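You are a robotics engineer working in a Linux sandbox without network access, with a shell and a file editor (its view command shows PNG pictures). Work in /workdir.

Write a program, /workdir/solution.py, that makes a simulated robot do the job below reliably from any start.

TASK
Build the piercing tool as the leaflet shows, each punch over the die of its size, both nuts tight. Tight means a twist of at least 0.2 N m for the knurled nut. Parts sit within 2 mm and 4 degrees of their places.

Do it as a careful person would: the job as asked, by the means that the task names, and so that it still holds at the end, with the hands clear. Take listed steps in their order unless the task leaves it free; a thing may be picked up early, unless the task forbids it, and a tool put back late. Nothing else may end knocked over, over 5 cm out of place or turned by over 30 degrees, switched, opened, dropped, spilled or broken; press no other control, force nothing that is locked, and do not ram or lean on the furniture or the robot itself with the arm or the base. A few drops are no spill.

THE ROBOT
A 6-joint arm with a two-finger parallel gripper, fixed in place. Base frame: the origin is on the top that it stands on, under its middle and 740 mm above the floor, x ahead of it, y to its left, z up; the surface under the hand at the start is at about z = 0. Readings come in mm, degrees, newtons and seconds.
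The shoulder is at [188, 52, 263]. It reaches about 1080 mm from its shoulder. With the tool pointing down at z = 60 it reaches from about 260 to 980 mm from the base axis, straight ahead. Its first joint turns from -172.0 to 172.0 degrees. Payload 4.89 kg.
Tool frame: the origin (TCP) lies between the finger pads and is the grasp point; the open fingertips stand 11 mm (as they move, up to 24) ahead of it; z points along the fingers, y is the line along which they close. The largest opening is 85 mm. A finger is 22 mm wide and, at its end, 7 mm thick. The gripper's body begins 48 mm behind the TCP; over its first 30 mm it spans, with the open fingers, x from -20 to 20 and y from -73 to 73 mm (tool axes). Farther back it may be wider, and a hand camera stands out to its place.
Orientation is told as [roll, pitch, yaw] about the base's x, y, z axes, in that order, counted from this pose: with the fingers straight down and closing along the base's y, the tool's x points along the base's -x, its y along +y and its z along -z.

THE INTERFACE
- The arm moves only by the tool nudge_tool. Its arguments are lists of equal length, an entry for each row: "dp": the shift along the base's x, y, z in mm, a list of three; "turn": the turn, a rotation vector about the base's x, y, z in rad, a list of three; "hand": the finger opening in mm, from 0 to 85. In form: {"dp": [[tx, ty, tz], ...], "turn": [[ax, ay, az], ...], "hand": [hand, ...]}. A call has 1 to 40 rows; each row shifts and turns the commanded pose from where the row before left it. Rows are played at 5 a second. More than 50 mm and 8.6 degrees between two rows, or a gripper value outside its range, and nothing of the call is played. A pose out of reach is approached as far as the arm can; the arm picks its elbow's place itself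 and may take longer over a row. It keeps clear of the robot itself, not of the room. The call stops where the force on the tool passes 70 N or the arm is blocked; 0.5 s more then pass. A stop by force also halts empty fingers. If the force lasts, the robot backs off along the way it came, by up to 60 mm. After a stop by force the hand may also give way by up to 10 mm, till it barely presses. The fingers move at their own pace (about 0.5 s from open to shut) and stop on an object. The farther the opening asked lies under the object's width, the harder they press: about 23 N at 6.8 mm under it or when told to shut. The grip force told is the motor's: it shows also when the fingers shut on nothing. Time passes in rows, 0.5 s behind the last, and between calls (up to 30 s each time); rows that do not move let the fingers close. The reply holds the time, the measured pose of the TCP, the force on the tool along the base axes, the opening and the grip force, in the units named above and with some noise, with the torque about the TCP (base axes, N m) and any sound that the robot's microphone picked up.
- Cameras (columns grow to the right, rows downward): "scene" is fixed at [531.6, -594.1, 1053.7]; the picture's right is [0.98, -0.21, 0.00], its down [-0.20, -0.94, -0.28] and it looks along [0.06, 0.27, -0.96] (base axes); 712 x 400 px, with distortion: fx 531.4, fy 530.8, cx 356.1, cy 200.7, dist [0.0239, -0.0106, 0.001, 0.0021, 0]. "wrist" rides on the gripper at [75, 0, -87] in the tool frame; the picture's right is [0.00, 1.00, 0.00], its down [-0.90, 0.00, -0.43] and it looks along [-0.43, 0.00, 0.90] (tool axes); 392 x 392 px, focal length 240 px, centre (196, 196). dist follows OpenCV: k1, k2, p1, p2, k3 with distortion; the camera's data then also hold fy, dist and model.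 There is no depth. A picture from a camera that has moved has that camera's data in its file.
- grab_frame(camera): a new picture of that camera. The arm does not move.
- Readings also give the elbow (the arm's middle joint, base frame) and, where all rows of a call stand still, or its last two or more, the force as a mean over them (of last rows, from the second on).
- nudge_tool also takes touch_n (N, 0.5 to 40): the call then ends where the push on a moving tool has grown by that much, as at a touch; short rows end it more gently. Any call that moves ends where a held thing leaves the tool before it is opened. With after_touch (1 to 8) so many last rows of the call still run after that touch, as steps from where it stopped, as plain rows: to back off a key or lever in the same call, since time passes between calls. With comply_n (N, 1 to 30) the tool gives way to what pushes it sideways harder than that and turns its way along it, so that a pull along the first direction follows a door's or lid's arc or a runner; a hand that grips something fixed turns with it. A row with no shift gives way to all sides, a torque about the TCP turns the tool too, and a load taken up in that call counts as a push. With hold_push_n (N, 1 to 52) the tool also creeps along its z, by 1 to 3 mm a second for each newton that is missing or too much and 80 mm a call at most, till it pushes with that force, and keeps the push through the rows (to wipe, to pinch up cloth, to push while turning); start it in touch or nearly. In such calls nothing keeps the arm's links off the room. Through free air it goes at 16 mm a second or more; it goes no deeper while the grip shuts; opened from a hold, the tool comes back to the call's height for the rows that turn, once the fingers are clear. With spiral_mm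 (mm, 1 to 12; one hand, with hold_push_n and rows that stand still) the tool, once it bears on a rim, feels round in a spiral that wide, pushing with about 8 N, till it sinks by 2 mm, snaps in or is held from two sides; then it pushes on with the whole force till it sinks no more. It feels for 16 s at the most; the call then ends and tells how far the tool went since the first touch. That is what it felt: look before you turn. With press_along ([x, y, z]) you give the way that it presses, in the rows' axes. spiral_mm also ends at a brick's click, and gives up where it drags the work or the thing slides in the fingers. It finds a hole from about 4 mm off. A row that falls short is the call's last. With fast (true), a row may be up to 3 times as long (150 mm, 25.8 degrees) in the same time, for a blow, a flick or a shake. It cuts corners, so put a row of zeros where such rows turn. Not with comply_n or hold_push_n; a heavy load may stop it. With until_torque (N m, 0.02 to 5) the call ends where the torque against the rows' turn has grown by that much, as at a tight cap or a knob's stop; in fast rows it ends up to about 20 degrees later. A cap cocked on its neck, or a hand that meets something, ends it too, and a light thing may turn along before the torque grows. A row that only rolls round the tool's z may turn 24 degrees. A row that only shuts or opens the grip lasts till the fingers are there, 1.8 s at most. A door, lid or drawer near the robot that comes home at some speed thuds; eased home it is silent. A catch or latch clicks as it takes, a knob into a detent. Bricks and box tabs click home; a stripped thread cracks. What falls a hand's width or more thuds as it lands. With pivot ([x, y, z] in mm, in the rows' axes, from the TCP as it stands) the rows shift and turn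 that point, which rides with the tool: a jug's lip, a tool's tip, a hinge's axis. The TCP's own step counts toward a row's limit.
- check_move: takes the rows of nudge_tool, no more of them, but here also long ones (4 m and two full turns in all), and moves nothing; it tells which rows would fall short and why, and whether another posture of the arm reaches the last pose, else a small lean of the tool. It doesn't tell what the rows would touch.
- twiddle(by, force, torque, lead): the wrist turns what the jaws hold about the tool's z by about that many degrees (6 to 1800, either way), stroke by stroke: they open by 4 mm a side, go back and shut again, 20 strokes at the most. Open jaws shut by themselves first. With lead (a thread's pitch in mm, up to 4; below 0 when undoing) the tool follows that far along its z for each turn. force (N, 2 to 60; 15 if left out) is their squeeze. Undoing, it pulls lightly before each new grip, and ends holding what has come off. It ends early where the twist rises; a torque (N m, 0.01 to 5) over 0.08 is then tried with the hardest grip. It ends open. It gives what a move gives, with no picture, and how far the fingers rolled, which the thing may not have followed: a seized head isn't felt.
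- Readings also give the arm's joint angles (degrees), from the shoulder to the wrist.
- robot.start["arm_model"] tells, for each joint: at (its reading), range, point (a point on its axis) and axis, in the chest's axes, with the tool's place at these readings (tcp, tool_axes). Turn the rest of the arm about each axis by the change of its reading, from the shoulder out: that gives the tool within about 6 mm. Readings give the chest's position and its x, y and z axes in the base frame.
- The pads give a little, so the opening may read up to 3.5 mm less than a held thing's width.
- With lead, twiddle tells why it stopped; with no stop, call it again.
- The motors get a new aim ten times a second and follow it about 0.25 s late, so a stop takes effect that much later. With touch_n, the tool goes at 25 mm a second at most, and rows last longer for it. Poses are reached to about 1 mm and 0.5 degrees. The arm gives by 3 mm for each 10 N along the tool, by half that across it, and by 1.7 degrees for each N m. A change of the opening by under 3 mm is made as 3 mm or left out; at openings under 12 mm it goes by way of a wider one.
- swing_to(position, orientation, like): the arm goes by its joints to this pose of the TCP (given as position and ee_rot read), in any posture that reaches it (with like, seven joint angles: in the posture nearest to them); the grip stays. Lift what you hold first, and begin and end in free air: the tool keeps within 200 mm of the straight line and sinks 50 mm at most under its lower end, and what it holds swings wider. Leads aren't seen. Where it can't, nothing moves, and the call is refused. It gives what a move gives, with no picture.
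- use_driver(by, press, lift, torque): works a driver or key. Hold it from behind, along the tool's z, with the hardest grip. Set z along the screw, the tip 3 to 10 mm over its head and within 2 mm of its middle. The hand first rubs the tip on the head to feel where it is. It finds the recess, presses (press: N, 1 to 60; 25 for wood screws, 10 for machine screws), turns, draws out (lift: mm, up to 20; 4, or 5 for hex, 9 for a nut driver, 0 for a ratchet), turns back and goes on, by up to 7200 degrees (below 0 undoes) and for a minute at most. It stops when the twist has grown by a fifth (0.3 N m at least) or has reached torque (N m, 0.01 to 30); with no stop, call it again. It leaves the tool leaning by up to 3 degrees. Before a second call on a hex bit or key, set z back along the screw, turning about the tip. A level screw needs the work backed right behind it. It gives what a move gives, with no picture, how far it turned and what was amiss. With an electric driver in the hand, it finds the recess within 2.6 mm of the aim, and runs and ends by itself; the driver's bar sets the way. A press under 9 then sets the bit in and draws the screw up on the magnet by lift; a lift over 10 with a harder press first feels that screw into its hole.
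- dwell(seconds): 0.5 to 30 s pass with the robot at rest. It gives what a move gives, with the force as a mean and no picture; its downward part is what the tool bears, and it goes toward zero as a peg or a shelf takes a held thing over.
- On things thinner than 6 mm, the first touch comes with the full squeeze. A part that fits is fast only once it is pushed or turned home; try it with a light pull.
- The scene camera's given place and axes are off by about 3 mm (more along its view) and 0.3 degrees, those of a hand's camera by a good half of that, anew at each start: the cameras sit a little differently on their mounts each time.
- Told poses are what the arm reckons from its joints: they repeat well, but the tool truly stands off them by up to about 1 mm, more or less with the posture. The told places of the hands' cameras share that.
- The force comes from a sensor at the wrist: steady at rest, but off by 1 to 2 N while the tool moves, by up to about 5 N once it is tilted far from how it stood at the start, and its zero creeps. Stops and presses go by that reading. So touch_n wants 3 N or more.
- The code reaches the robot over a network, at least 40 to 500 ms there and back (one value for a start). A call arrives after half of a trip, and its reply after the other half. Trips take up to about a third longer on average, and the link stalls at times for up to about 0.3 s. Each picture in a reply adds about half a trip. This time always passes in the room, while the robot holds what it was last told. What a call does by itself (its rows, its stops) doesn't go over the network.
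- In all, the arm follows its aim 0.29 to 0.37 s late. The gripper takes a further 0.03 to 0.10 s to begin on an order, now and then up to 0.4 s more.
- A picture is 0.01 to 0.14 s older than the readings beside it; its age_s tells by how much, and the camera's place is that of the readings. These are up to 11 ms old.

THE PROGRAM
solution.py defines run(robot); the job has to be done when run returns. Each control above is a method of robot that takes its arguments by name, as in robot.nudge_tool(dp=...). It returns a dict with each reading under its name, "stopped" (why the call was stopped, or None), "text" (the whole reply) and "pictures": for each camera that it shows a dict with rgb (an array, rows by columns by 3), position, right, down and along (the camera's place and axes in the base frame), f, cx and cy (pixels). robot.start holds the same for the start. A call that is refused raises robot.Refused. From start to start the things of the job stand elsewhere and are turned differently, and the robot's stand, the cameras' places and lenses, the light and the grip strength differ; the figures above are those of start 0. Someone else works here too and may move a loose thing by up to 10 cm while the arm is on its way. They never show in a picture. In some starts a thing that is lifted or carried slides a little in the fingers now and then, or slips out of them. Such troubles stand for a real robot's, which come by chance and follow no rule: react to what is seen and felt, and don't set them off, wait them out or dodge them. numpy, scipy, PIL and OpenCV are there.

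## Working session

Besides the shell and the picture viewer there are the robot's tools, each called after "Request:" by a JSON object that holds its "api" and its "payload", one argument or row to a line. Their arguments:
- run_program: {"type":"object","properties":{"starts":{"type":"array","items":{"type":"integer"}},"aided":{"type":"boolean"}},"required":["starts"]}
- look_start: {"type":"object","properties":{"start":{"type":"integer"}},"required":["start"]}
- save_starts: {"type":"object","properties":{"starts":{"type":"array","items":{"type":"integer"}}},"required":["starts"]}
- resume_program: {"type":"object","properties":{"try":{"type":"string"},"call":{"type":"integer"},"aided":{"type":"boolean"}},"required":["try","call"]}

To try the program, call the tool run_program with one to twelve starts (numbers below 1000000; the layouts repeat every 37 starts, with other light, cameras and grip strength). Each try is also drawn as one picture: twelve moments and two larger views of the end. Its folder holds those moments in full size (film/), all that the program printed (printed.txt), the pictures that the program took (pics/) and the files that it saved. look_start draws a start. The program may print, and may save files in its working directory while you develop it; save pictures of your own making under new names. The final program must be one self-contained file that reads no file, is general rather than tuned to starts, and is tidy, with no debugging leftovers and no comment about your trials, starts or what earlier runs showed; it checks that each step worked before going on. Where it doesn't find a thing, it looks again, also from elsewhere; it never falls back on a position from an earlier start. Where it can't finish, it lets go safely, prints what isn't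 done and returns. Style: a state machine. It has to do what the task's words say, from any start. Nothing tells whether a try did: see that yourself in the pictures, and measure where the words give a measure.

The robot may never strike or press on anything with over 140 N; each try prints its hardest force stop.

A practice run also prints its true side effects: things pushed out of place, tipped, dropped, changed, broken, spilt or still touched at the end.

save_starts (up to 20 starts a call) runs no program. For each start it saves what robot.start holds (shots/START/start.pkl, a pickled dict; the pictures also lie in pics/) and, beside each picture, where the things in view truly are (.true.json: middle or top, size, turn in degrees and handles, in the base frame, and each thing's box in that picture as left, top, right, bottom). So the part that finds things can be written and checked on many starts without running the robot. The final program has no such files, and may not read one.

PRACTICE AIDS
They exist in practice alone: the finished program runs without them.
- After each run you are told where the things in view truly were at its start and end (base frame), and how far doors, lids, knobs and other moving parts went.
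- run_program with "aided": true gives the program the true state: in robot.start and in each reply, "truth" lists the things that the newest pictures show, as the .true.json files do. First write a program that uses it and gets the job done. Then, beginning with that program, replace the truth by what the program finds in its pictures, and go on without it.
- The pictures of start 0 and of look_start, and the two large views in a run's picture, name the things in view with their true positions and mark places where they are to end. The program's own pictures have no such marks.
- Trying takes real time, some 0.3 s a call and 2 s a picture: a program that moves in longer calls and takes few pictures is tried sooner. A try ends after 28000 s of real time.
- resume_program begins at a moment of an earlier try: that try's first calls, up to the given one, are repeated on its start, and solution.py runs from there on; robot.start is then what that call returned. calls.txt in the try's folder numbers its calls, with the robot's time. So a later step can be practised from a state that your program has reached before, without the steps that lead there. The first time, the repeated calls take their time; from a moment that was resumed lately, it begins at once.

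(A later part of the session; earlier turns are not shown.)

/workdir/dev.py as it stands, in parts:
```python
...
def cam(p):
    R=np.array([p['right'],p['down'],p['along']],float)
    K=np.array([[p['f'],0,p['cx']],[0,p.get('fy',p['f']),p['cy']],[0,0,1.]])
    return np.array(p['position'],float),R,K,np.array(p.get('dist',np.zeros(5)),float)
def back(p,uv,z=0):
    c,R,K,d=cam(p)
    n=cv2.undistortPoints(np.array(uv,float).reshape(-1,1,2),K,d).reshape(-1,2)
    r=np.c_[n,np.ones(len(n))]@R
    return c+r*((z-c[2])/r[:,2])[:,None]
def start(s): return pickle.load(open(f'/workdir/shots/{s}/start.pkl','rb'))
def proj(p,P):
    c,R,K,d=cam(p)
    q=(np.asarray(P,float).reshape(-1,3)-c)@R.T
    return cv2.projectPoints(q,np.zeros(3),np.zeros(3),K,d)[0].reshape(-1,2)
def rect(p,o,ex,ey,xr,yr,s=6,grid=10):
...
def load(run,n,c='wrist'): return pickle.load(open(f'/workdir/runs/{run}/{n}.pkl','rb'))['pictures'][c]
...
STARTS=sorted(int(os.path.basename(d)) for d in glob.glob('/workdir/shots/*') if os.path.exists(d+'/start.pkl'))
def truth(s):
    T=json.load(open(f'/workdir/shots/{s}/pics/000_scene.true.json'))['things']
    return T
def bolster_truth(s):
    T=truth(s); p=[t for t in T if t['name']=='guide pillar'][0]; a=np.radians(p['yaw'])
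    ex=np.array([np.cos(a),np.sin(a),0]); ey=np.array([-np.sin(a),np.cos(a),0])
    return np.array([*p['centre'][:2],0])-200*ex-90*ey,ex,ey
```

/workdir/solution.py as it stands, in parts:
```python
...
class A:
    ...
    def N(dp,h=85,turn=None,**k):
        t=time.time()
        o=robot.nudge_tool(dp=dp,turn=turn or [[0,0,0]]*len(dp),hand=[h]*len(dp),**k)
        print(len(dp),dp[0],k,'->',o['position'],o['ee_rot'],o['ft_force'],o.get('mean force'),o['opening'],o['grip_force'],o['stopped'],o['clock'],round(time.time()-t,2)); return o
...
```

```bash
cd /workdir; python3 -c "
from dev import *
r='004_start0'
a=rect(load(r,'holder'),[840,-240,28],[1,0,0],[0,1,0],(-130,130),(-35,35),4,10)
b=rect(load('005_start0','pil0'),[840,-255,0],[1,0,0],[0,0,1],(-130,130),(-15,45),4,10)
c=rect(start(3)['pictures']['scene'],[330,-830,10],[1,0,0],[0,1,0],(-170,177),(-70,70),3,10)[:,:1040]
# leaflet
p=start(10)['pictures']['scene']
A,B=back(p,[(260,139),(447,173)]); ex=(B-A)/np.linalg.norm(B-A); ey=np.cross([0,0,1],ex)
from scipy.optimize import least_squares
def f(x):
    up=np.cos(x[0])*ey+np.sin(x[0])*np.array([0,0,1])
    return (proj(p,[A+x[1]*up,B+x[1]*up])-[(260,3),(483,39)]).ravel()
s=least_squares(f,[1,300]); print(np.degrees(s.x[0]),s.x[1],s.fun,np.linalg.norm(B-A))
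cv2.imwrite('tmp/a.png',np.vstack([a,b,c]))
"
```

```text
58.15344501422314 300.1698403827853 [-0.61786436 -0.14171224 -1.93552454 -0.34780429] 422.9196472415593
```

View /workdir/tmp/a.png

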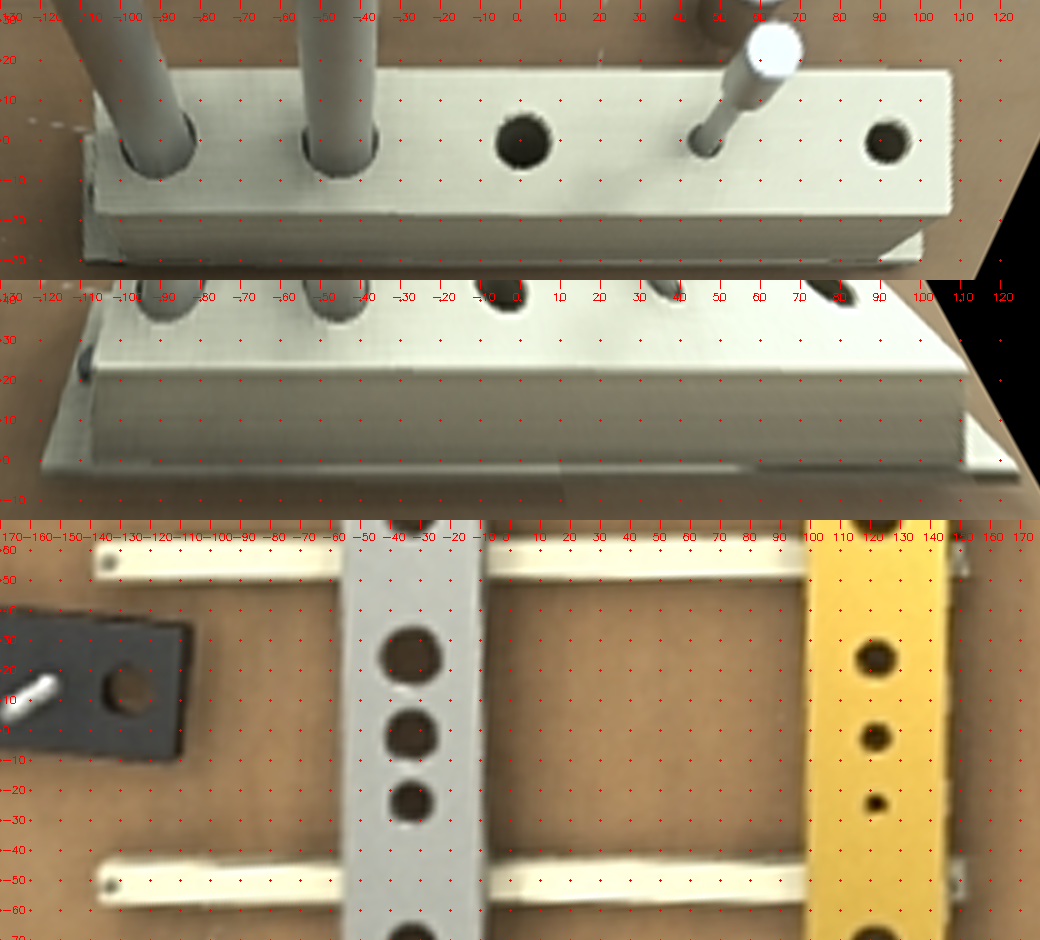

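```bash
cd /workdir; mkdir -p src
cat > src/a_head.py <<'EOF'
"""Build the piercing tool as its leaflet shows.

The program is a state machine (class Job).  It surveys the bench, calibrates
the hand camera on the bolster and then, for each part in the leaflet's order,
finds it, picks it up, seats it and checks it with a picture.

Lengths are in mm and forces in N.  Poses are 4 x 4 matrices in the base frame.
The frame of a part lies in the middle of its underside, with z up.
"""
from dataclasses import dataclass

import cv2
import numpy as np
from scipy.spatial.transform import Rotation

UP = np.array([0.0, 0.0, 1.0])


# ---------------------------------------------------------------- geometry

def unit(v):
    v = np.asarray(v, float)
    return v / np.maximum(np.linalg.norm(v, axis=-1, keepdims=True), 1e-12)


def frame(axes=np.eye(3), origin=(0, 0, 0)):
    pose = np.eye(4)
    pose[:3, :3], pose[:3, 3] = axes, origin
    return pose


def shift(x=0.0, y=0.0, z=0.0):
    return frame(origin=(x, y, z))


def turn(axis, degrees):
    return frame(Rotation.from_euler(axis, degrees, degrees=True).as_matrix())


def twist(motion):
    """The pose for a shift (first three numbers) and a rotation vector."""
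    return frame(cv2.Rodrigues(np.array(motion[3:], float))[0], motion[:3])


def inverse(pose):
    return frame(pose[:3, :3].T, -pose[:3, :3].T @ pose[:3, 3])


def apply(pose, points):
    return np.asarray(points, float) @ pose[:3, :3].T + pose[:3, 3]


def moved(pose, offset):
    return frame(pose[:3, :3], pose[:3, 3] + offset)


def angle(a, b):
    """Degrees between two directions."""
    return float(np.degrees(np.arccos(np.clip(unit(a) @ unit(b), -1, 1))))


def apart(a, b):
    return float(np.linalg.norm(a[:3, 3] - b[:3, 3]))


def swing(a, b):
    """The shortest rotation that takes direction a to direction b."""
    return twist(np.r_[0, 0, 0, unit(np.cross(a, b)) * np.radians(angle(a, b))])


def ramp(value, low, high):
    return np.clip((value - low) / (high - low), 0, 1)


class Solid:
    """A box, or a cylinder along z, centred in its frame."""

    def __init__(self, pose, half, round_=False):
        self.pose, self.half, self.round = pose, np.array(half, float), round_

    @classmethod
    def box(cls, x, y, z):
        low, high = np.sort(np.array([x, y, z], float)).T
        return cls(frame(origin=(low + high) / 2), (high - low) / 2)

    @classmethod
    def rod(cls, radius, foot, top, x=0.0, y=0.0):
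        return cls(shift(x, y, (foot + top) / 2), (radius, radius, (top - foot) / 2), True)

    def at(self, pose):
        return Solid(pose @ self.pose, self.half, self.round)

    def hull(self, grow=0.0):
        """Points whose convex hull is the solid."""
        a = np.radians(np.arange(0, 360, 30))
        rim = np.c_[np.cos(a), np.sin(a)] if self.round else [(1, 1), (1, -1), (-1, 1), (-1, -1)]
        points = np.array([(x, y, z) for x, y in rim for z in (-1, 1)])
        return apply(self.pose, points * (self.half + grow))

    def distance(self, points):
        q = np.abs((points - self.pose[:3, 3]) @ self.pose[:3, :3])
        if self.round:
            q = np.stack([np.hypot(q[..., 0], q[..., 1]), q[..., 2]], -1) - self.half[1:]
        else:
            q = q - self.half
        return np.linalg.norm(np.maximum(q, 0), axis=-1) + np.minimum(q.max(-1), 0)

    def hides(self, points, eye, grow=0.0):
        """Which of the points lie behind the solid, seen from the eye."""
        local, half = inverse(self.pose), self.half + grow
        start = apply(local, eye)
        ray = apply(local, points) - start
        ray[np.abs(ray) < 1e-9] = 1e-9
        a, b = (-half - start) / ray, (half - start) / ray
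        enter = np.maximum(np.minimum(a, b).max(1), 0)
        leave = np.minimum(np.maximum(a, b).min(1), 1)
        hit = enter < leave
        if self.round:
            nearest = -(ray[:, :2] @ start[:2]) / (ray[:, :2] ** 2).sum(1)
            t = np.minimum(np.maximum(nearest, enter), leave)
            hit &= np.linalg.norm(start[:2] + t[:, None] * ray[:, :2], axis=1) < half[0]
        return hit


def placed(solids, pose):
    return [solid.at(pose) for solid in solids]


def circle(radius, z, x=0.0, spacing=1.5):
    """Points and tangents of a level circle."""
    a = np.linspace(0, 2 * np.pi, max(14, int(2 * np.pi * radius / spacing)), endpoint=False)
    return (np.c_[x + radius * np.cos(a), radius * np.sin(a), np.full(len(a), z)],
            np.c_[-np.sin(a), np.cos(a), np.zeros(len(a))])


def line(a, b, spacing=3.0):
    """Points and tangents of a straight edge, short of its corners."""
    a, b = np.array(a, float), np.array(b, float)
    count = max(2, int(np.linalg.norm(b - a) / spacing))
    t = (np.arange(count) + 1) / (count + 1)
    return a + t[:, None] * (b - a), np.tile(unit(b - a), (count, 1))


def flanks(radius, foot, top, eye, x=0.0):
    """The two outlines of an upright cylinder, seen from the eye."""
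    spread = np.arccos(min(radius / max(np.hypot(eye[0] - x, eye[1]), 1e-6), 1))
    sides = np.arctan2(eye[1], eye[0] - x) + np.array([spread, -spread])
    spots = np.c_[x + radius * np.cos(sides), radius * np.sin(sides)]
    spacing = 2.0 / max(np.hypot(eye[0] - x, eye[1]) / np.linalg.norm(eye), 0.05)
    return [line((*spot, foot), (*spot, top), spacing) for spot in spots]


# ---------------------------------------------------------------- the parts

class Turned:
    """A round part: a stack of (radius, foot, top) sections, perhaps bored."""

    def __init__(self, name, finish, sections, bore=0.0, chamfer=0.0):
        self.name, self.finish, self.sections = name, finish, sections
        self.bore, self.chamfer = bore, chamfer
        self.radius, self.height = sections[-1][0], sections[-1][2]
        self.width = 2 * self.radius
        self.solids = [Solid.rod(*section) for section in sections]

    def edges(self, eye):
        curves = []
        for radius, foot, top in self.sections:
            curves += flanks(radius, foot, top - self.chamfer, eye)
            curves += [circle(radius, foot + self.chamfer), circle(radius, top - self.chamfer)]
        if self.chamfer:
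            curves.append(circle(self.radius - self.chamfer, self.height))
        if self.bore:
            curves += [circle(self.bore, 0), circle(self.bore, self.height)]
        return curves

    @property
    def opaque(self):
        return [Solid.rod(r, foot + self.chamfer, top - self.chamfer)
                for r, foot, top in self.sections]


class Plate:
    """A flat part with (x, diameter) holes and studs along its middle line."""

    def __init__(self, name, finish, size, holes=(), studs=()):
        self.name, self.finish, self.holes, self.studs = name, finish, holes, studs
        self.length, self.width, self.height = size
        x, y = self.length / 2, self.width / 2
        self.solids = [Solid.box((-x, x), (-y, y), (0, self.height))]
        self.solids += [Solid.rod(STUD_RADIUS, self.height, STUD_TOP, at) for at in studs]
        self.opaque = self.solids

    def edges(self, eye):
        x, y = self.length / 2 - BEVEL, self.width / 2 - BEVEL
        corners = [(-x, -y), (x, -y), (x, y), (-x, y)]
        curves = [line((*a, self.height), (*b, self.height))
                  for a, b in zip(corners, corners[1:] + corners[:1])]
        curves += [circle(d / 2, self.height, at, 2.0) for at, d in self.holes]
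        for at in self.studs:
            curves += flanks(STUD_RADIUS, self.height, STUD_TOP, eye, at)
        return curves


BEVEL = 0.2
STUD_RADIUS, STUD_TOP = 3.0, 38.0
THREAD_PITCH = 1.0
PILLAR_X = (-72.0, 72.0)
STUD_X = (-46.0, 46.0)
STATION_X = (-23.5, -2.0, 24.0)
SIZES = {"small": 6.0, "medium": 9.0, "large": 12.0}


def tool_holes(pillar, over):
    """Two pillar holes and three stations, each so much wider than its punch."""
    return ([(x, pillar) for x in PILLAR_X]
            + [(x, size + over) for x, size in zip(STATION_X, SIZES.values())])


BOLSTER = Plate("bolster", "green", (210, 90, 22), tool_holes(17.0, 9.0))
DIE_PLATE = Plate("die plate", "steel", (180, 46, 9), tool_holes(17.2, 9.4))
STRIPPER = Plate("stripper plate", "yellow", (180, 46, 10), tool_holes(17.2, 1.2))
PUNCH_PLATE = Plate("punch plate", "black", (180, 46, 10), tool_holes(17.2, 1.0), STUD_X)
BACKING = Plate("backing plate", "blue", (122, 40, 10), [(x, 7.4) for x in STUD_X])
HOLDER = Plate("holder", "cream", (210, 36, 26),
               [(-90, 18), (-45, 18), (0, 14), (45, 8), (90, 11)])
PILLAR = Turned("guide pillar", "steel", [(8, 0, 87)], chamfer=2.0)
SPRING = Turned("die spring", "yellow", [(13, 0, 29)], bore=8.7)
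NUT = Turned("knurled nut", "yellow", [(7, 0, 6), (12.5, 6, 18)], bore=3.0)
BUSHES = [Turned(f"{name} die bush", "steel", [(size / 2 + 4, 0, 17)], bore=size / 2 + 0.2)
          for name, size in SIZES.items()]
PUNCHES = [Turned(f"{name} punch", "steel", [(size / 2, 0, 43), (size / 2 + 3, 43, 53)])
           for name, size in SIZES.items()]
PLATES = [BACKING, STRIPPER, PUNCH_PLATE, DIE_PLATE]
TURNED = [PILLAR, SPRING, NUT, *BUSHES, *PUNCHES]
EOF
cat > src/b_vision.py <<'EOF'


# ---------------------------------------------------------------- pictures

class View:
    """A picture with its camera, ready for colour and edge measurements."""

    def __init__(self, picture, blockers=(), mount=np.eye(4)):
        axes = np.array([picture["right"], picture["down"], picture["along"]], float).T
        self.told = frame(Rotation.from_matrix(axes).as_matrix(), picture["position"])
        self.camera = self.told @ mount
        self.focal = np.array([picture["f"], picture.get("fy", picture["f"])], float)
        self.centre = np.array([picture["cx"], picture["cy"]], float) - 0.5
        self.dist = np.array(picture.get("dist", np.zeros(5)), float)
        self.blockers = list(blockers)
        self.rgb = np.asarray(picture["rgb"], np.float32)[..., :3]
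        self.size = np.array(self.rgb.shape[1::-1])
        red, green, blue = cv2.split(cv2.GaussianBlur(self.rgb, (0, 0), 0.7))
        level = (red + green + blue) / 3
        channels = np.dstack([level, 0.8 * (red - blue), green - (red + blue) / 2])
        self.gx = cv2.Scharr(channels, cv2.CV_32F, 1, 0) / 32
        self.gy = cv2.Scharr(channels, cv2.CV_32F, 0, 1) / 32
        self.faint = 1.5 + 1.2 * float(np.median(np.linalg.norm(self.gx, axis=2)))
        red, green, blue = np.log(red + 8), np.log(green + 8), np.log(blue + 8)
        tone = np.dstack([(red + green + blue) / 3, red - blue, green - (red + blue) / 2])
        wood = (np.abs(tone[..., 1] - 0.52) < 0.26) & (np.abs(tone[..., 2] - 0.03) < 0.07)
        self.tone = tone - (np.median(tone[wood], 0) if wood.any() else np.zeros(3, np.float32))

    @property
    def eye(self):
        return self.camera[:3, 3]

    def project(self, points):
        q = (np.asarray(points, float) - self.eye) @ self.camera[:3, :3]
        xy = q[..., :2] / np.maximum(q[..., 2:], 1.0)
        if self.dist.any():
            k1, k2, p1, p2, k3 = self.dist[:5]
            x, y = np.moveaxis(np.clip(xy, -1.3, 1.3), -1, 0)
            r2 = x * x + y * y
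            gain = 1 + r2 * (k1 + r2 * (k2 + r2 * k3))
            xy = np.stack([x * gain + 2 * p1 * x * y + p2 * (r2 + 2 * x * x),
                           y * gain + p1 * (r2 + 2 * y * y) + 2 * p2 * x * y], -1)
        return xy * self.focal + self.centre

    def scale(self, point):
        """Pixels for each mm at that point."""
        return self.focal[0] / np.linalg.norm(point - self.eye)

    def along_sight(self, point, z):
        """The point at height z that shows in the same place as the given one."""
        return self.eye + (point - self.eye) * (z - self.eye[2]) / (point[2] - self.eye[2])

    def sees(self, points, others=()):
        uv = self.project(points)
        seen = ((uv > 3) & (uv < self.size - 4)).all(1)
        for solid in (*self.blockers, *others):
            seen &= ~solid.hides(points, self.eye, 0.7)
        return seen

    def cover(self, solids, grow=0.0):
        """A mask of the pixels that the solids take up."""
        mask = np.zeros(self.rgb.shape[:2], np.uint8)
        for solid in solids:
            uv = np.clip(self.project(solid.hull(grow)), -3000, 3000)
            cv2.fillConvexPoly(mask, cv2.convexHull(np.round(uv).astype(np.int32)), 1)
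        return mask > 0

    def colour(self, finish):
        """How much each pixel looks like that finish (0 to 1), judged against the bench."""
        light, warm, green = cv2.split(self.tone)
        grey = ramp(-warm, 0.14, 0.3) * ramp(warm, -0.8, -0.65) * ramp(-green, -0.11, -0.06)
        if finish == "steel":
            return grey * ramp(light, -0.7, -0.3)
        if finish == "black":
            return grey * ramp(-light, 0.05, 0.35)
        if finish == "cream":
            return grey * ramp(light, 0.1, 0.35) * ramp(warm, -0.46, -0.38)
        if finish == "yellow":
            return ramp(green, 0.05, 0.11) * ramp(warm, -0.35, -0.22)
        if finish == "green":
            return ramp(green, 0.08, 0.14) * ramp(-warm, 0.3, 0.42)
        if finish == "blue":
            return ramp(-warm, 0.7, 0.9)
        return ramp(-np.abs(warm), -0.26, -0.16) * ramp(-np.abs(green), -0.08, -0.05)

    def sample(self, image, uv, smooth=cv2.INTER_LINEAR):
        uv = np.asarray(uv, np.float32)
        return cv2.remap(image, uv if uv.ndim == 3 else uv[None], None, smooth)


class Plan:
    """A level square of the room, onto which a view can be laid flat."""

    def __init__(self, view, centre, reach, z, step):
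        offsets = np.arange(-reach, reach + step, step)
        x, y = np.meshgrid(centre[0] + offsets, centre[1] + offsets)
        self.points = np.dstack([x, y, np.full_like(x, z)])
        self.view, self.step, self.uv = view, step, view.project(self.points)

    def lay(self, image):
        return self.view.sample(image.astype(np.float32), self.uv)

    def strip(self, yaw, length, low, high):
        """A kernel that averages over a turned strip, from low to high across it."""
        n = int(np.hypot(length / 2, max(abs(low), abs(high))) / self.step) + 1
        y, x = np.mgrid[-n:n + 1, -n:n + 1] * self.step
        c, s = np.cos(np.radians(yaw)), np.sin(np.radians(yaw))
        u, v = c * x + s * y, c * y - s * x
        inside = np.minimum(length / 2 - np.abs(u), np.minimum(v - low, high - v))
        kernel = ramp(inside, -self.step / 2, self.step / 2).astype(np.float32)
        return kernel / kernel.sum()

    def best(self, respond, yaws):
        """The strongest response over all places and turns: (strength, pose)."""
        found = (-np.inf, None)
        for yaw in yaws:
            _, value, _, (column, row) = cv2.minMaxLoc(respond(yaw))
            if value > found[0]:
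                found = (value, shift(*self.points[row, column]) @ turn("z", yaw))
        return found


def average(image, kernel):
    return cv2.filter2D(image, -1, kernel, borderType=cv2.BORDER_CONSTANT)


def find_bar(view, finish, length, width, top, centre, reach, known=(), step=3.0):
    """The best place for a rectangle of that finish: (strength, pose of its top)."""
    plan = Plan(view, centre, reach, top, step)
    free = ~(view.cover(view.blockers, 2) | view.cover(known, 1))
    like = plan.lay(view.colour(finish) * free)
    rim = 3 * step

    def respond(yaw):
        inner = average(like, plan.strip(yaw, length, -width / 2, width / 2))
        outer = average(like, plan.strip(yaw, length + 2 * rim, -width / 2 - rim, width / 2 + rim))
        share = length * width / ((length + 2 * rim) * (width + 2 * rim))
        return inner - (outer - share * inner) / (1 - share)

    _, pose = plan.best(respond, np.arange(0, 180, 9))
    yaw = np.degrees(np.arctan2(pose[1, 0], pose[0, 0]))
    return plan.best(respond, yaw + np.arange(-6, 7, 1.5))


def find_blobs(view, finish, centre, reach, known=()):
    """Points on the sight lines to small patches of that finish, strongest first."""
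    plan = Plan(view, centre, reach, 20.0, 1.5)
    free = ~(view.cover(view.blockers, 3) | view.cover(known, 1.5))
    like = view.colour(finish)
    patch = cv2.GaussianBlur(plan.lay(like * free), (0, 0), 5.0 / plan.step)
    patch -= cv2.GaussianBlur(plan.lay(like * free), (0, 0), 16.0 / plan.step)
    bench = cv2.GaussianBlur(plan.lay(view.colour("wood")), (0, 0), 16.0 / plan.step)
    peaks = (patch == cv2.dilate(patch, np.ones((15, 15)))) & (patch > 0.1) & (bench > 0.25)
    return plan.points[peaks][np.argsort(-patch[peaks])]


def outline(shape, pose, view, others=()):
    """The edge points and tangents that the view shows, and their share of all."""
    eye = apply(inverse(pose), view.eye)
    points, tangents = (np.vstack(part) for part in zip(*shape.edges(eye)))
    own = np.ones(len(points), bool)
    for solid in shape.opaque:
        own &= ~solid.hides(points, eye, -0.1)
    points, tangents = points[own], tangents[own]
    seen = view.sees(apply(pose, points), others)
    return points[seen], tangents[seen], seen.mean()


def normals(view, pose, points, tangents):
    uv = view.project(apply(pose, points))
    along = unit(view.project(apply(pose, points + 0.1 * tangents)) - uv)
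    return uv, along[:, ::-1] * (1, -1)


def nearest_edges(view, uv, normal, reach):
    """Across each outline point: the offset of the picture's edge, and how sure it is."""
    steps = np.arange(-reach - 0.5, reach + 0.6, 0.25)
    xy = uv[:, None] + steps[:, None] * normal[:, None]
    gx, gy = (view.sample(g, xy, cv2.INTER_CUBIC) for g in (view.gx, view.gy))
    nx, ny = normal[:, 0, None, None], normal[:, 1, None, None]
    across = np.linalg.norm(gx * nx + gy * ny, axis=2)
    along = np.linalg.norm(gy * nx - gx * ny, axis=2)
    left, middle, right = across[:, :-2], across[:, 1:-1], across[:, 2:]
    sure = middle ** 2 / (middle ** 2 + 3 * along[:, 1:-1] ** 2 + view.faint ** 2)
    sure *= (middle > left) & (middle >= right)
    merit = sure * middle ** 0.3 * np.exp(-0.5 * (steps[1:-1] / (0.7 * reach)) ** 2)
    pick = np.arange(len(uv)), merit.argmax(1)
    bend = np.minimum(left[pick] - 2 * middle[pick] + right[pick], -1e-6)
    fine = np.clip(0.5 * (left[pick] - right[pick]) / bend, -0.5, 0.5)
    return steps[1:-1][pick[1]] + 0.25 * fine, sure[pick]


def slide(shape, pose, view, reach, others=()):
    """Shift a pose over the bench to where its outline lies best on the picture's edges."""
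    points, tangents, _ = outline(shape, pose, view, others)
    if len(points) < 8:
        return -1.0, pose
    thin = slice(None, None, len(points) // 200 + 1)
    uv, normal = normals(view, pose, points[thin], tangents[thin])
    top = apply(pose, (0, 0, shape.height))
    offsets = np.arange(-reach, reach + 0.01, max(0.8 / view.scale(top), reach / 14))
    shifts = np.array([(x, y, 0) for x in offsets for y in offsets])
    xy = uv[None] + (view.project(top + shifts) - view.project(top))[:, None]
    gx, gy = view.sample(view.gx, xy), view.sample(view.gy, xy)
    nx, ny = normal[:, :1].astype(np.float32), normal[:, 1:].astype(np.float32)
    across, along = ((gx * nx + gy * ny) ** 2).sum(2), ((gy * nx - gx * ny) ** 2).sum(2)
    merit = ((across - along) / (across + along + (2 * view.faint) ** 2)).mean(1)
    return float(merit.max()), moved(pose, shifts[merit.argmax()])


def edge_equations(shape, pose, view, reach, basis, others=()):
    """Weighted linear equations for a small twist of the pose in the basis frame."""
    points, tangents, _ = outline(shape, pose, view, others)
    if len(points) < 4:
        return np.zeros((0, 6)), np.zeros(0)
    uv, normal = normals(view, pose, points, tangents)
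    offset, sure = nearest_edges(view, uv, normal, reach)
    local = apply(inverse(basis) @ pose, points)
    motions = [np.tile(axis, (len(local), 1)) for axis in np.eye(3)]
    motions += [np.cross(axis, local) for axis in np.eye(3)]
    slopes = np.array([((view.project(apply(basis, local + 1e-4 * m)) - uv) * normal).sum(1) / 1e-4
                       for m in motions]).T
    weight = np.sqrt(sure / (1 + (offset / (0.35 * reach)) ** 2))
    return slopes * weight[:, None], offset * weight


def agreement(shape, pose, view, others=()):
    """How well the outline lies on edges (0 to 1), and the share of it that is in view."""
    points, tangents, share = outline(shape, pose, view, others)
    if len(points) < 8:
        return 0.0, 0.0
    offset, sure = nearest_edges(view, *normals(view, pose, points, tangents), 1.5)
    return float((sure * np.exp(-0.5 * (offset / 0.7) ** 2)).mean()), share


def fit(shape, pose, views, slack, others=(), basis=None, reaches=(3, 3, 2, 2, 1.5)):
    """Refine a pose on the pictures' edges.

    The slack tells how far it is expected to be off, along (mm) and about
    (degrees) the axes of the basis frame, which is the part's own if not given.
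    """
    basis = pose if basis is None else basis
    stiffness = np.diag(1 / np.r_[slack[:3], np.radians(slack[3:])] ** 2)
    total = np.zeros(6)
    for reach in reaches:
        rows = [edge_equations(shape, pose, view, reach, basis, others) for view in views]
        slopes, offsets = np.vstack([r[0] for r in rows]), np.concatenate([r[1] for r in rows])
        step = np.linalg.solve(slopes.T @ slopes + stiffness, slopes.T @ offsets - stiffness @ total)
        total += step
        pose, basis = basis @ twist(step) @ inverse(basis) @ pose, basis @ twist(step)
    return pose
EOF
cat > build.sh <<'EOF'
#!/bin/bash
cd /workdir
cat src/[a-y]_*.py > core.py
cp core.py solution.py
for h in "$@"; do cat src/zz_$h.py >> solution.py; done
EOF
chmod +x build.sh; ./build.sh
cat >> dev.py <<'EOF'
def draw(view,items,k=2,others=()):
    import core as C
    im=cv2.resize(view.rgb[...,::-1].astype(np.uint8),None,fx=k,fy=k,interpolation=cv2.INTER_CUBIC)
    for it in items:
        shape,pose=it[:2]
        P,T,_=C.outline(shape,pose,view,others)
        uv=(view.project(C.apply(pose,P))+0.5)*k-0.5
        for u in uv: cv2.circle(im,(int(round(u[0])),int(round(u[1]))),0 if k<3 else 1,(0,0,255),-1)
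        if len(it)>2 and len(uv): cv2.putText(im,it[2],(int(uv[:,0].max())+2,int(uv[:,1].mean())),0,0.45,(255,255,0),1)
    return im
EOF
cat > t_bars.py <<'EOF'
from dev import *
from core import *
import time
np.set_printoptions(precision=1,suppress=True,linewidth=200)
for s in STARTS[:45]:
    v=View(start(s)['pictures']['scene']); t0=time.time()
    c=v.along_sight(v.eye+v.camera[:3,2],0)
    o,ex,ey=bolster_truth(s); T={t['name']:t for t in truth(s)}
    out=[]; known=[]
    for sh,z,tr in [(BOLSTER,22,o),(BACKING,15,None),(STRIPPER,20,None),(HOLDER,26,o+290*ex+90*ey),(PUNCH_PLATE,15,None),(DIE_PLATE,19,None)]:
        st,p=find_bar(v,sh.finish,sh.length,sh.width,z,c,700 if sh is BOLSTER else 520,known,4.0)
        p=p@shift(z=-sh.height)
        if sh is BOLSTER: c=p[:3,3]
        known+=placed(sh.solids,p)
        if tr is None: tr=np.array(T[sh.name]['centre']) if sh.name in T else np.zeros(3)
        e=np.linalg.norm(p[:2,3]-tr[:2])
        out.append(f'{sh.name[:5]} {st:.2f} {e:4.0f}{"*" if e>15 else " "}')
    print(s,' | '.join(out),round(time.time()-t0,1))
EOF
python3 t_bars.py
```

```text
0 bolst 0.89    4  | backi 0.91    4  | strip 0.73    4  | holde 0.72    5  | punch 0.55  403* | die p 0.63  523* 1.4
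1 bolst 0.88    2  | backi 0.85    3  | strip 0.75    3  | holde 0.74    4  | punch 0.85    2  | die p 0.65    2  1.5
2 bolst 0.86    8  | backi 0.88   10  | strip 0.74   11  | holde 0.69   10  | punch 0.79   17* | die p 0.74  487* 1.5
3 bolst 0.89    3  | backi 0.88    6  | strip 0.77    5  | holde 0.76    4  | punch 0.81    7  | die p 0.65    3  1.5
4 bolst 0.90    1  | backi 0.87    2  | strip 0.81    5  | holde 0.77    3  | punch 0.85    5  | die p 0.66    1  1.5
5 bolst 0.88    5  | backi 0.88    6  | strip 0.76    5  | holde 0.73   16* | punch 0.82    2  | die p 0.69  879* 1.5
6 bolst 0.87    5  | backi 0.89    8  | strip 0.78    8  | holde 0.62   11  | punch 0.81    7  | die p 0.67    9  1.5
7 bolst 0.88    3  | backi 0.85    4  | strip 0.78    3  | holde 0.69   16* | punch 0.83    3  | die p 0.67  837* 1.5
8 bolst 0.86    4  | backi 0.91    6  | strip 0.77    6  | holde 0.69    6  | punch 0.79   11  | die p 0.65    7  1.5
9 bolst 0.87    9  | backi 0.87    7  | strip 0.79    6  | holde 0.71   12  | punch 0.84    7  | die p 0.67    9  1.5
10 bolst 0.87    6  | backi 0.84    2  | strip 0.77    2  | holde 0.74    9  | punch 0.76    2  | die p 0.67  842* 1.5
11 bolst 0.80    5  | backi 0.55  323* | strip 0.75    4  | holde 0.74    8  | punch 0.55  425* | die p 0.55  852* 1.5
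12 bolst 0.87    7  | backi 0.88    6  | strip 0.77    4  | holde 0.73    7  | punch 0.83    9  | die p 0.65    8  1.5
14 bolst 0.84   11  | backi 0.84    3  | strip 0.68    9  | holde 0.52  299* | punch 0.50  443* | die p 0.83  209* 1.5
15 bolst 0.90    8  | backi 0.88    8  | strip 0.77    8  | holde 0.71   10  | punch 0.60  405* | die p 0.54  549* 1.4
16 bolst 0.85    9  | backi 0.82    7  | strip 0.77    5  | holde 0.71    5  | punch 0.82    7  | die p 0.68  856* 1.5
17 bolst 0.88    2  | backi 0.90    1  | strip 0.76    2  | holde 0.70    8  | punch 0.84    1  | die p 0.65    1  1.5
18 bolst 0.66   12  | backi 0.80    6  | strip 0.66    3  | holde 0.69   24* | punch 0.78   19* | die p 0.75  848* 1.5
19 bolst 0.87    4  | backi 0.87    2  | strip 0.78    4  | holde 0.69    7  | punch 0.81    2  | die p 0.74  852* 1.5
20 bolst 0.66    6  | backi 0.75    5  | strip 0.65    7  | holde 0.68   15* | punch 0.71    6  | die p 0.77  847* 1.5
21 bolst 0.88    5  | backi 0.91    3  | strip 0.80    7  | holde 0.75    7  | punch 0.80    7  | die p 0.67    7  1.5
22 bolst 0.87   11  | backi 0.86   10  | strip 0.77    8  | holde 0.71    9  | punch 0.80   12  | die p 0.69  842* 1.4
23 bolst 0.88    6  | backi 0.83    5  | strip 0.69    6  | holde 0.70   23* | punch 0.63  596* | die p 0.51  555* 1.5
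24 bolst 0.88   10  | backi 0.89   12  | strip 0.80   12  | holde 0.68   23* | punch 0.83   13  | die p 0.80  867* 1.5
25 bolst 0.90    6  | backi 0.88    5  | strip 0.79    6  | holde 0.71    9  | punch 0.84    5  | die p 0.65    8  1.5
26 bolst 0.87    7  | backi 0.83    9  | strip 0.69   11  | holde 0.72   29* | punch 0.84   11  | die p 0.65  851* 1.5
27 bolst 0.90    4  | backi 0.88    5  | strip 0.79    6  | holde 0.76    7  | punch 0.80    2  | die p 0.73  850* 1.5
28 bolst 0.74    8  | backi 0.78   20* | strip 0.72   26* | holde 0.74   26* | punch 0.70  444* | die p 0.80  851* 1.5
29 bolst 0.87    3  | backi 0.85    2  | strip 0.74    3  | holde 0.72    6  | punch 0.81    5  | die p 0.63    3  1.5
30 bolst 0.87    3  | backi 0.87    1  | strip 0.77    5  | holde 0.74    3  | punch 0.82    1  | die p 0.66    4  1.5
31 bolst 0.89    8  | backi 0.85    8  | strip 0.75    8  | holde 0.69   10  | punch 0.84    6  | die p 0.67    9  1.5
32 bolst 0.87    5  | backi 0.89    4  | strip 0.79    5  | holde 0.51  347* | punch 0.83    6  | die p 0.71  495* 1.5
33 bolst 0.90    5  | backi 0.87    3  | strip 0.79    5  | holde 0.76    2  | punch 0.81    4  | die p 0.67    7  1.5
34 bolst 0.89   13  | backi 0.86   12  | strip 0.72    6  | holde 0.69    9  | punch 0.80   14  | die p 0.65   11  1.5
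35 bolst 0.86    5  | backi 0.88    5  | strip 0.73    5  | holde 0.69    8  | punch 0.81    9  | die p 0.68  499* 1.5
36 bolst 0.87    8  | backi 0.90    8  | strip 0.73    8  | holde 0.67   12  | punch 0.73    5  | die p 0.66    9  1.4
37 bolst 0.90    2  | backi 0.91    2  | strip 0.78    3  | holde 0.69    3  | punch 0.81    1  | die p 0.65    3  1.5
38 bolst 0.90    3  | backi 0.87    1  | strip 0.74    5  | holde 0.71    2  | punch 0.84    6  | die p 0.71  855* 1.5
39 bolst 0.89    3  | backi 0.85    3  | strip 0.77    2  | holde 0.71   17* | punch 0.80    4  | die p 0.64    2  1.5
40 bolst 0.64  739* | backi 0.75 1338* | strip 0.19  561* | holde 0.66  159* | punch 0.57  359* | die p 0.56  331* 1.4
41 bolst 0.87    5  | backi 0.80   12  | strip 0.64    6  | holde 0.75   16* | punch 0.83    6  | die p 0.66  224* 1.4
42 bolst 0.81    3  | backi 0.84    4  | strip 0.68    7  | holde 0.71   14  | punch 0.80    1  | die p 0.81  877* 1.5
43 bolst 0.86    6  | backi 0.88    9  | strip 0.75    9  | holde 0.69   21* | punch 0.69    6  | die p 0.68  854* 1.5
44 bolst 0.89    3  | backi 0.87    3  | strip 0.77    2  | holde 0.74    9  | punch 0.84    5  | die p 0.67  841* 1.5
45 bolst 0.85    6  | backi 0.90    3  | strip 0.75    4  | holde 0.71   25* | punch 0.82    7  | die p 0.62  856* 1.5
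```

```bash
cd /workdir; cat > src/d_arm.py <<'EOF'


# ---------------------------------------------------------------- the robot's shape

SHOULDER = np.array([60.0, 0.0, 263.0])
UPPER_ARM, FOREARM, SIDE_STEP, WRIST, HAND = 425.0, 392.0, 134.0, 100.0, 242.0
JOINT_LOW = np.array([-165, -90, 12, -60, 25, -171])
JOINT_HIGH = np.array([165, 107, 161, 268, 155, 171])
TOOL_DOWN = frame(np.diag([-1.0, 1.0, -1.0]))
CAMERA = frame(np.array([(0, 1, 0), (-0.9032, 0, -0.4292), (-0.4292, 0, 0.9032)]).T, (75, 0, -87))
STAND = [Solid.box((-120, 160), (-210, 130), (68, 100)), Solid.rod(110, 0, 70),
         Solid.rod(78, 100, 335, x=SHOULDER[0]), Solid.rod(45, 100, 900, -85, -165)]
OPEN = 85.0
FINGER_HALF = 11.0


def fingertip(opening):
    """How far the fingertips stand ahead of the TCP."""
    return float(np.sqrt(57.5 ** 2 - (opening / 2 - 5.7) ** 2) - 33.0)


def hand_solids(opening):
    """The fingers and the palm, in the tool frame."""
    tip, y = fingertip(opening), opening / 2
    solids = [Solid.box((-20, 20), (-26, 26), (-75, -48))]
    for side in (-1, 1):
        solids += [Solid.box((-11, 11), (side * y, side * (y + 7)), (tip - 38, tip)),
                   Solid.box((-8, 8), (side * (y + 6), side * (y + 13)), (tip - 38, tip - 5))]
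        for a, b, half in (((y + 9, tip - 42), (13, -77), 20), ((y + 9, tip - 42), (y + 26, tip - 49), 14),
                           ((y + 26, tip - 49), (62, -90), 14)):
            a, b = np.array([0, side * a[0], a[1]]), np.array([0, side * b[0], b[1]])
            solids.append(Solid(moved(swing(UP, b - a), (a + b) / 2), (half, 7, np.linalg.norm(b - a) / 2 + 6)))
    return solids


def hand_balls(opening):
    """Balls (x, y, z, radius) that fill out the hand, with room to spare behind the fingers."""
    tip, y = fingertip(opening), opening / 2
    balls = [(0, 0, z, 46) for z in range(-125, -280, -30)]
    balls += [(82, 0, -98, 26), (56, 0, -114, 14), (0, 0, -96, 44)]
    balls += [(-42, v, z, 20) for v in (-8, 8) for z in (-90, -108)]
    balls += [(x, v, -60, 14) for x in (-9, 9) for v in (-14, 0, 14)]
    for side in (-1, 1):
        balls += [(x, side * (y + out), tip - back, 0) for x in (-11, -5.5, 0, 5.5, 11)
                  for out, back in ((0, 0), (3.5, 0), (7.5, 0), (7.5, 8), (7.5, 16), (7.5, 26), (0, 12))]
        balls += [(x, side * (y + 7), tip - back, 6) for x in (-3, 3) for back in (13, 22, 31)]
        for t in np.linspace(0, 1, 4):
            for (v0, z0), (v1, z1), x in (((y + 9, tip - 42), (13, -77), 13), ((y + 26, tip - 49), (62, -90), 7)):
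                balls += [(s * x, side * (v0 + t * (v1 - v0)), z0 + t * (z1 - z0), 10) for s in (-1, 1)]
    return np.array(balls, float)


def posture(poses):
    """For tool poses: joint angles, the wrist's second axis and balls that fill out the arm."""
    poses = np.reshape(poses, (-1, 4, 4))
    x, z = poses[:, :3, 0], poses[:, :3, 2]
    centre = poses[:, :3, 3] - HAND * z - SHOULDER
    base = (np.arctan2(centre[:, 1], centre[:, 0])
            - np.arcsin(np.minimum(SIDE_STEP / np.hypot(centre[:, 0], centre[:, 1]), 1)))
    out = np.c_[np.cos(base), np.sin(base), np.zeros(len(base))]
    side = np.cross(UP, out)
    axis = unit(np.cross(z, side))
    wrist = centre - WRIST * axis
    far, high = (wrist * out).sum(1), wrist[:, 2]
    bend = np.arccos(np.clip((far ** 2 + high ** 2 - UPPER_ARM ** 2 - FOREARM ** 2)
                             / (2 * UPPER_ARM * FOREARM), -1, 1))
    lean = np.arctan2(far, high) - np.arctan2(FOREARM * np.sin(bend), UPPER_ARM + FOREARM * np.cos(bend))
    pitch = lean + bend + np.arctan2(axis[:, 2], (axis * out).sum(1))
    roll = np.arctan2((np.cross(x, axis) * z).sum(1), -(x * axis).sum(1))
    joints = np.degrees(np.c_[base, lean, bend, pitch, np.arccos((z * side).sum(1)), roll])
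    elbow = UPPER_ARM * (np.sin(lean)[:, None] * out + np.cos(lean)[:, None] * UP)
    end = wrist - SIDE_STEP * side
    links = [(wrist - 55 * axis, centre, 3, 50), (end - 45 * side, wrist, 4, 50),
             (elbow, end, 9, 52), (elbow, elbow + 170 * side, 3, 66),
             (138 * side, elbow + 138 * side, 7, 66)]
    balls = [np.c_[SHOULDER + a + t * (b - a), np.full(len(base), radius)]
             for a, b, count, radius in links for t in np.linspace(0, 1, count)]
    return joints, axis, np.stack(balls, 1)


def in_reach(poses):
    joints = posture(poses)[0]
    return ((joints > JOINT_LOW) & (joints < JOINT_HIGH)).all(1)


def room(poses, opening, obstacles, load=()):
    """For tool poses: the least gap from the arm, hand and load to the obstacles and the bench."""
    poses = np.reshape(poses, (-1, 4, 4))
    gap = np.full(len(poses), -np.inf)
    able = in_reach(poses)
    if not able.any():
        return gap
    poses = poses[able]
    balls = np.vstack([hand_balls(opening), *load])
    points = np.einsum("nij,kj->nki", poses[:, :3, :3], balls[:, :3]) + poses[:, None, :3, 3]
    arm = posture(poses)[2]
    least = np.full(len(poses), 60.0)
    for where, radius, solids in ((points, balls[:, 3], [*obstacles, *STAND]),
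                                  (arm[..., :3], arm[0, :, 3], obstacles)):
        least = np.minimum(least, (where[..., 2] - radius).min(1))
        low, high = where.min(1) - 110, where.max(1) + 110
        for solid in solids:
            hull = solid.hull()
            near = ((hull.min(0) < high) & (hull.max(0) > low)).all(1)
            least[near] = np.minimum(least[near], (solid.distance(where[near]) - radius).min(1))
    gap[able] = least
    return gap


def underside(pose, opening, load=()):
    """The height of the lowest point of the hand and its load."""
    balls = np.vstack([hand_balls(opening), *load])
    return float((apply(pose, balls[:, :3])[:, 2] - balls[:, 3]).min())


def straight(a, b, step=45.0):
    """Poses along a straight line from a to b, without a."""
    rotation = Rotation.from_matrix(b[:3, :3] @ a[:3, :3].T).as_rotvec()
    count = int(np.ceil(max(apart(a, b) / step, np.degrees(np.linalg.norm(rotation)) / 8, 1e-6)))
    return [frame(cv2.Rodrigues(t * rotation)[0] @ a[:3, :3], (1 - t) * a[:3, 3] + t * b[:3, 3])
            for t in np.arange(1, count + 1) / count]


def around(a, b):
    """Poses from a to b, without a, that pass round the base and keep the wrist off its stops."""
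    ends = []
    for pose in (a, b):
        x, y, z = pose[:3, 3] - SHOULDER
        bearing = np.degrees(np.arctan2(y, x))
        ends.append(np.r_[bearing, np.hypot(x, y), z, posture(pose)[0][0, 5],
                          turn("z", -bearing)[:3, :3] @ pose[:3, 2]])
    poses = []
    for t in np.linspace(0, 1, 61):
        bearing, far, z, roll, *way = (1 - t) * ends[0] + t * ends[1]
        pose = moved(turn("z", bearing) @ shift(far, 0, z) @ swing(-UP, way) @ TOOL_DOWN, SHOULDER)
        poses.append(pose @ turn("z", roll - posture(pose)[0][0, 5]))
    kept = [a]
    for pose, after in zip(poses[1:], poses[2:]):
        if len(straight(kept[-1], after)) > 1:
            kept += straight(kept[-1], pose)
    return kept[1:] + straight(kept[-1], b)


# ---------------------------------------------------------------- moving

class Setback(Exception):
    """A step did not work out; the job decides what to try next."""


class Arm:
    """The robot's controls, in terms of poses."""

    def __init__(self, robot):
        self.robot, self.reading = robot, robot.start
        self.hand = OPEN
        self.mount = np.eye(4)

    @property
    def pose(self):
        axes = Rotation.from_euler("xyz", self.reading["ee_rot"], degrees=True).as_matrix()
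        return frame(axes @ TOOL_DOWN[:3, :3], self.reading["position"])

    @property
    def opening(self):
        return self.reading["opening"]

    @property
    def force(self):
        return np.array(self.reading.get("mean force") or self.reading["ft_force"], float)

    def rows(self, poses):
        """The shifts and turns that lead from here through the poses."""
        steps = list(zip([self.pose, *poses], poses))
        return ([(b[:3, 3] - a[:3, 3]).tolist() for a, b in steps],
                [Rotation.from_matrix(b[:3, :3] @ a[:3, :3].T).as_rotvec().tolist() for a, b in steps])

    def play(self, shifts, turns=None, rest=0, **options):
        """Play rows and then so many still ones; tell why the robot stopped, if it did."""
        still = [[0.0, 0.0, 0.0]]
        turns = still * len(shifts) if turns is None else turns
        shifts = [[float(v) for v in row] for row in shifts] + still * rest
        turns = [[float(v) for v in row] for row in turns] + still * rest
        for first in range(0, len(shifts), 40):
            some = slice(first, first + 40)
            self.reading = self.robot.nudge_tool(
                dp=shifts[some], turn=turns[some], hand=[float(self.hand)] * len(shifts[some]), **options)
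            if self.reading["stopped"]:
                return self.reading["stopped"]
        return None

    def follow(self, poses, rest=1, **options):
        return self.play(*self.rows(poses), rest=rest, **options)

    def can_follow(self, poses):
        poses = poses[::-(len(poses) // 40 + 1)][::-1]
        shifts, turns = self.rows(poses)
        answer = self.robot.check_move(dp=shifts, turn=turns, hand=[float(self.hand)] * len(shifts))
        return "would fall short" not in answer["text"]

    def set_hand(self, opening, rest=3):
        self.hand = float(np.clip(opening, 0, OPEN))
        return self.play([], rest=rest)

    def look(self, camera="wrist"):
        picture = self.robot.grab_frame(camera=camera)["pictures"][camera]
        hand = placed(hand_solids(self.opening), self.pose)
        if camera == "wrist":
            return View(picture, hand, self.mount)
        balls = np.vstack([posture(self.pose)[2][0], *(
            np.r_[apply(self.pose, ball[:3]), ball[3]] for ball in hand_balls(self.opening) if ball[3] > 15)])
        return View(picture, hand + STAND + [Solid.rod(r, z - r, z + r, x, y) for x, y, z, r in balls])
EOF
./build.sh; python3 - <<'EOF'
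from dev import *
from core import *
import time
np.set_printoptions(precision=1,suppress=True,linewidth=200)
class R: pass
for s in (0,5,35,36):
    r=R(); r.start=start(s); a=Arm(r); j,_,b=posture(a.pose); print(j,r.start['joint angles'],b[0,7],r.start['elbow'])
for n in ('bol1','bol3','bol7','pp1','sp0','bol6'):
    r.start=pickle.load(open(f'runs/005_start0/{n}.pkl','rb'))['state']; a=Arm(r); print(posture(a.pose)[0],r.start['joint angles'])
    p=load('005_start0',n); v=View(p); print((inverse(a.pose)@v.told)[:3].round(4).tolist())
t=time.time(); P=around(a.pose,shift(900,-300,100)@turn('y',-30)@TOOL_DOWN); print(len(P),time.time()-t); print(posture(P)[0][::4])
t=time.time(); print(room(P,30,placed(BOLSTER.solids,shift(550,-330,0))*20),time.time()-t)
v=View(load('005_start0','open26')); r.start=pickle.load(open(f'runs/005_start0/open26.pkl','rb'))['state']
ims=[]
for h in (85,46,16):
    v=View(load('005_start0',f'open{h}')); m=v.cover(placed(hand_solids(h),Arm(r).pose)); im=v.rgb[...,::-1].astype(np.uint8).copy()
    cv2.drawContours(im,cv2.findContours(m.astype(np.uint8),cv2.RETR_LIST,cv2.CHAIN_APPROX_NONE)[0],-1,(0,0,255),1); ims.append(im)
cv2.imwrite('tmp/a.png',np.hstack(ims))
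EOF
```

```text
[[-67.9   5.  106.4 111.5  90.1 -67.9]] [-67.9, 5.0, 0.0, 106.5, 111.5, 90.1, -68.0] [ 73.8 -34.1 686.4  52. ] [79.9, -31.1, 686.0]
[[ -1.2  38.   82.7 120.7  89.9  -1.2]] [-1.3, 37.9, 0.0, 82.8, 120.7, 89.9, -1.2] [321.5  -5.7 598.   52. ] [321.1, 0.7, 598.0]
[[-105.4    4.9   99.8  104.7   90.  -105.4]] [-105.5, 4.9, 0.0, 99.8, 104.7, 90.0, -105.4] [ 50.3 -35.2 686.4  52. ] [57.1, -37.0, 686.1]
[[ 89.2  15.7 102.5 118.4  90.   89.1]] [89.2, 15.7, 0.0, 102.5, 118.3, 90.0, 89.1] [ 61.6 115.2 672.1  52. ] [55.0, 115.0, 672.0]
[[-40.2  39.8  89.9 114.1 102.7 -38.3]] [-40.2, 39.8, 0.0, 89.9, 114.1, 102.8, -38.3]
[[0.0008, -0.9031, -0.4295, 75.287], [1.0, 0.001, -0.0004, 0.6827], [0.0008, -0.4295, 0.9031, -87.8782]]
[[ -36.6   35.6  119.2  170.4  109.9 -129.4]] [-36.6, 35.6, 0.0, 119.2, 170.4, 109.9, -129.4]
[[0.0006, -0.9025, -0.4306, 75.2265], [1.0, 0.0006, 0.0002, 0.0], [0.0001, -0.4306, 0.9025, -88.2197]]
[[-47.6  20.9 125.7 161.6  89.4  -2.5]] [-47.6, 20.9, 0.0, 125.7, 161.5, 89.4, -2.5]
[[0.0012, -0.9029, -0.4298, 75.5273], [1.0, 0.001, 0.0007, 0.2706], [-0.0002, -0.4298, 0.9029, -88.0487]]
[[ -78.7   18.5  128.2  114.9   83.9 -170.6]] [-78.8, 18.5, 0.0, 128.2, 115.0, 83.9, -170.6]
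[[-0.0006, -0.9027, -0.4302, 74.4489], [1.0, -0.0004, -0.0005, 0.3774], [0.0002, -0.4302, 0.9027, -87.5273]]
[[ -32.    73.9   22.1   84.    71.3 -124.1]] [-32.0, 74.0, 0.0, 22.0, 83.9, 71.3, -124.1]
[[-0.0004, -0.9022, -0.4313, 74.3052], [1.0, -0.0007, 0.0006, -0.0281], [-0.0008, -0.4313, 0.9022, -87.5913]]
[[-46.6  29.5 106.9 136.7  89.8 123.4]] [-46.6, 29.5, 0.0, 106.9, 136.6, 89.8, 123.4]
[[0.0008, -0.9022, -0.4313, 74.8124], [1.0, 0.0012, -0.0006, -0.5463], [0.0011, -0.4313, 0.9022, -87.9106]]
30 0.03920316696166992
[[-46.1  30.3 105.9 137.2  89.3 118.3]
 [-44.3  33.5 101.7 139.5  87.2  98. ]
 [-42.4  36.7  97.4 141.8  85.1  77.7]
 [-40.6  40.2  92.8 144.1  82.9  57.4]
 [-38.7  43.8  87.9 146.2  80.8  37.1]
 [-36.9  47.6  82.5 148.2  78.7  16.8]
 [-35.   51.7  76.6 149.9  76.7  -3.5]
 [-33.   56.2  69.8 151.1  74.8 -23.9]]
[60.  60.  59.6 58.9 58.3 57.6 56.9 56.3 55.7 55.2 54.9 56.8 60.  60.  60.  60.  60.  60.  60.  60.  60.  60.  60.  60.  60.  60.  60.  60.  60.  60. ] 0.008797407150268555
```

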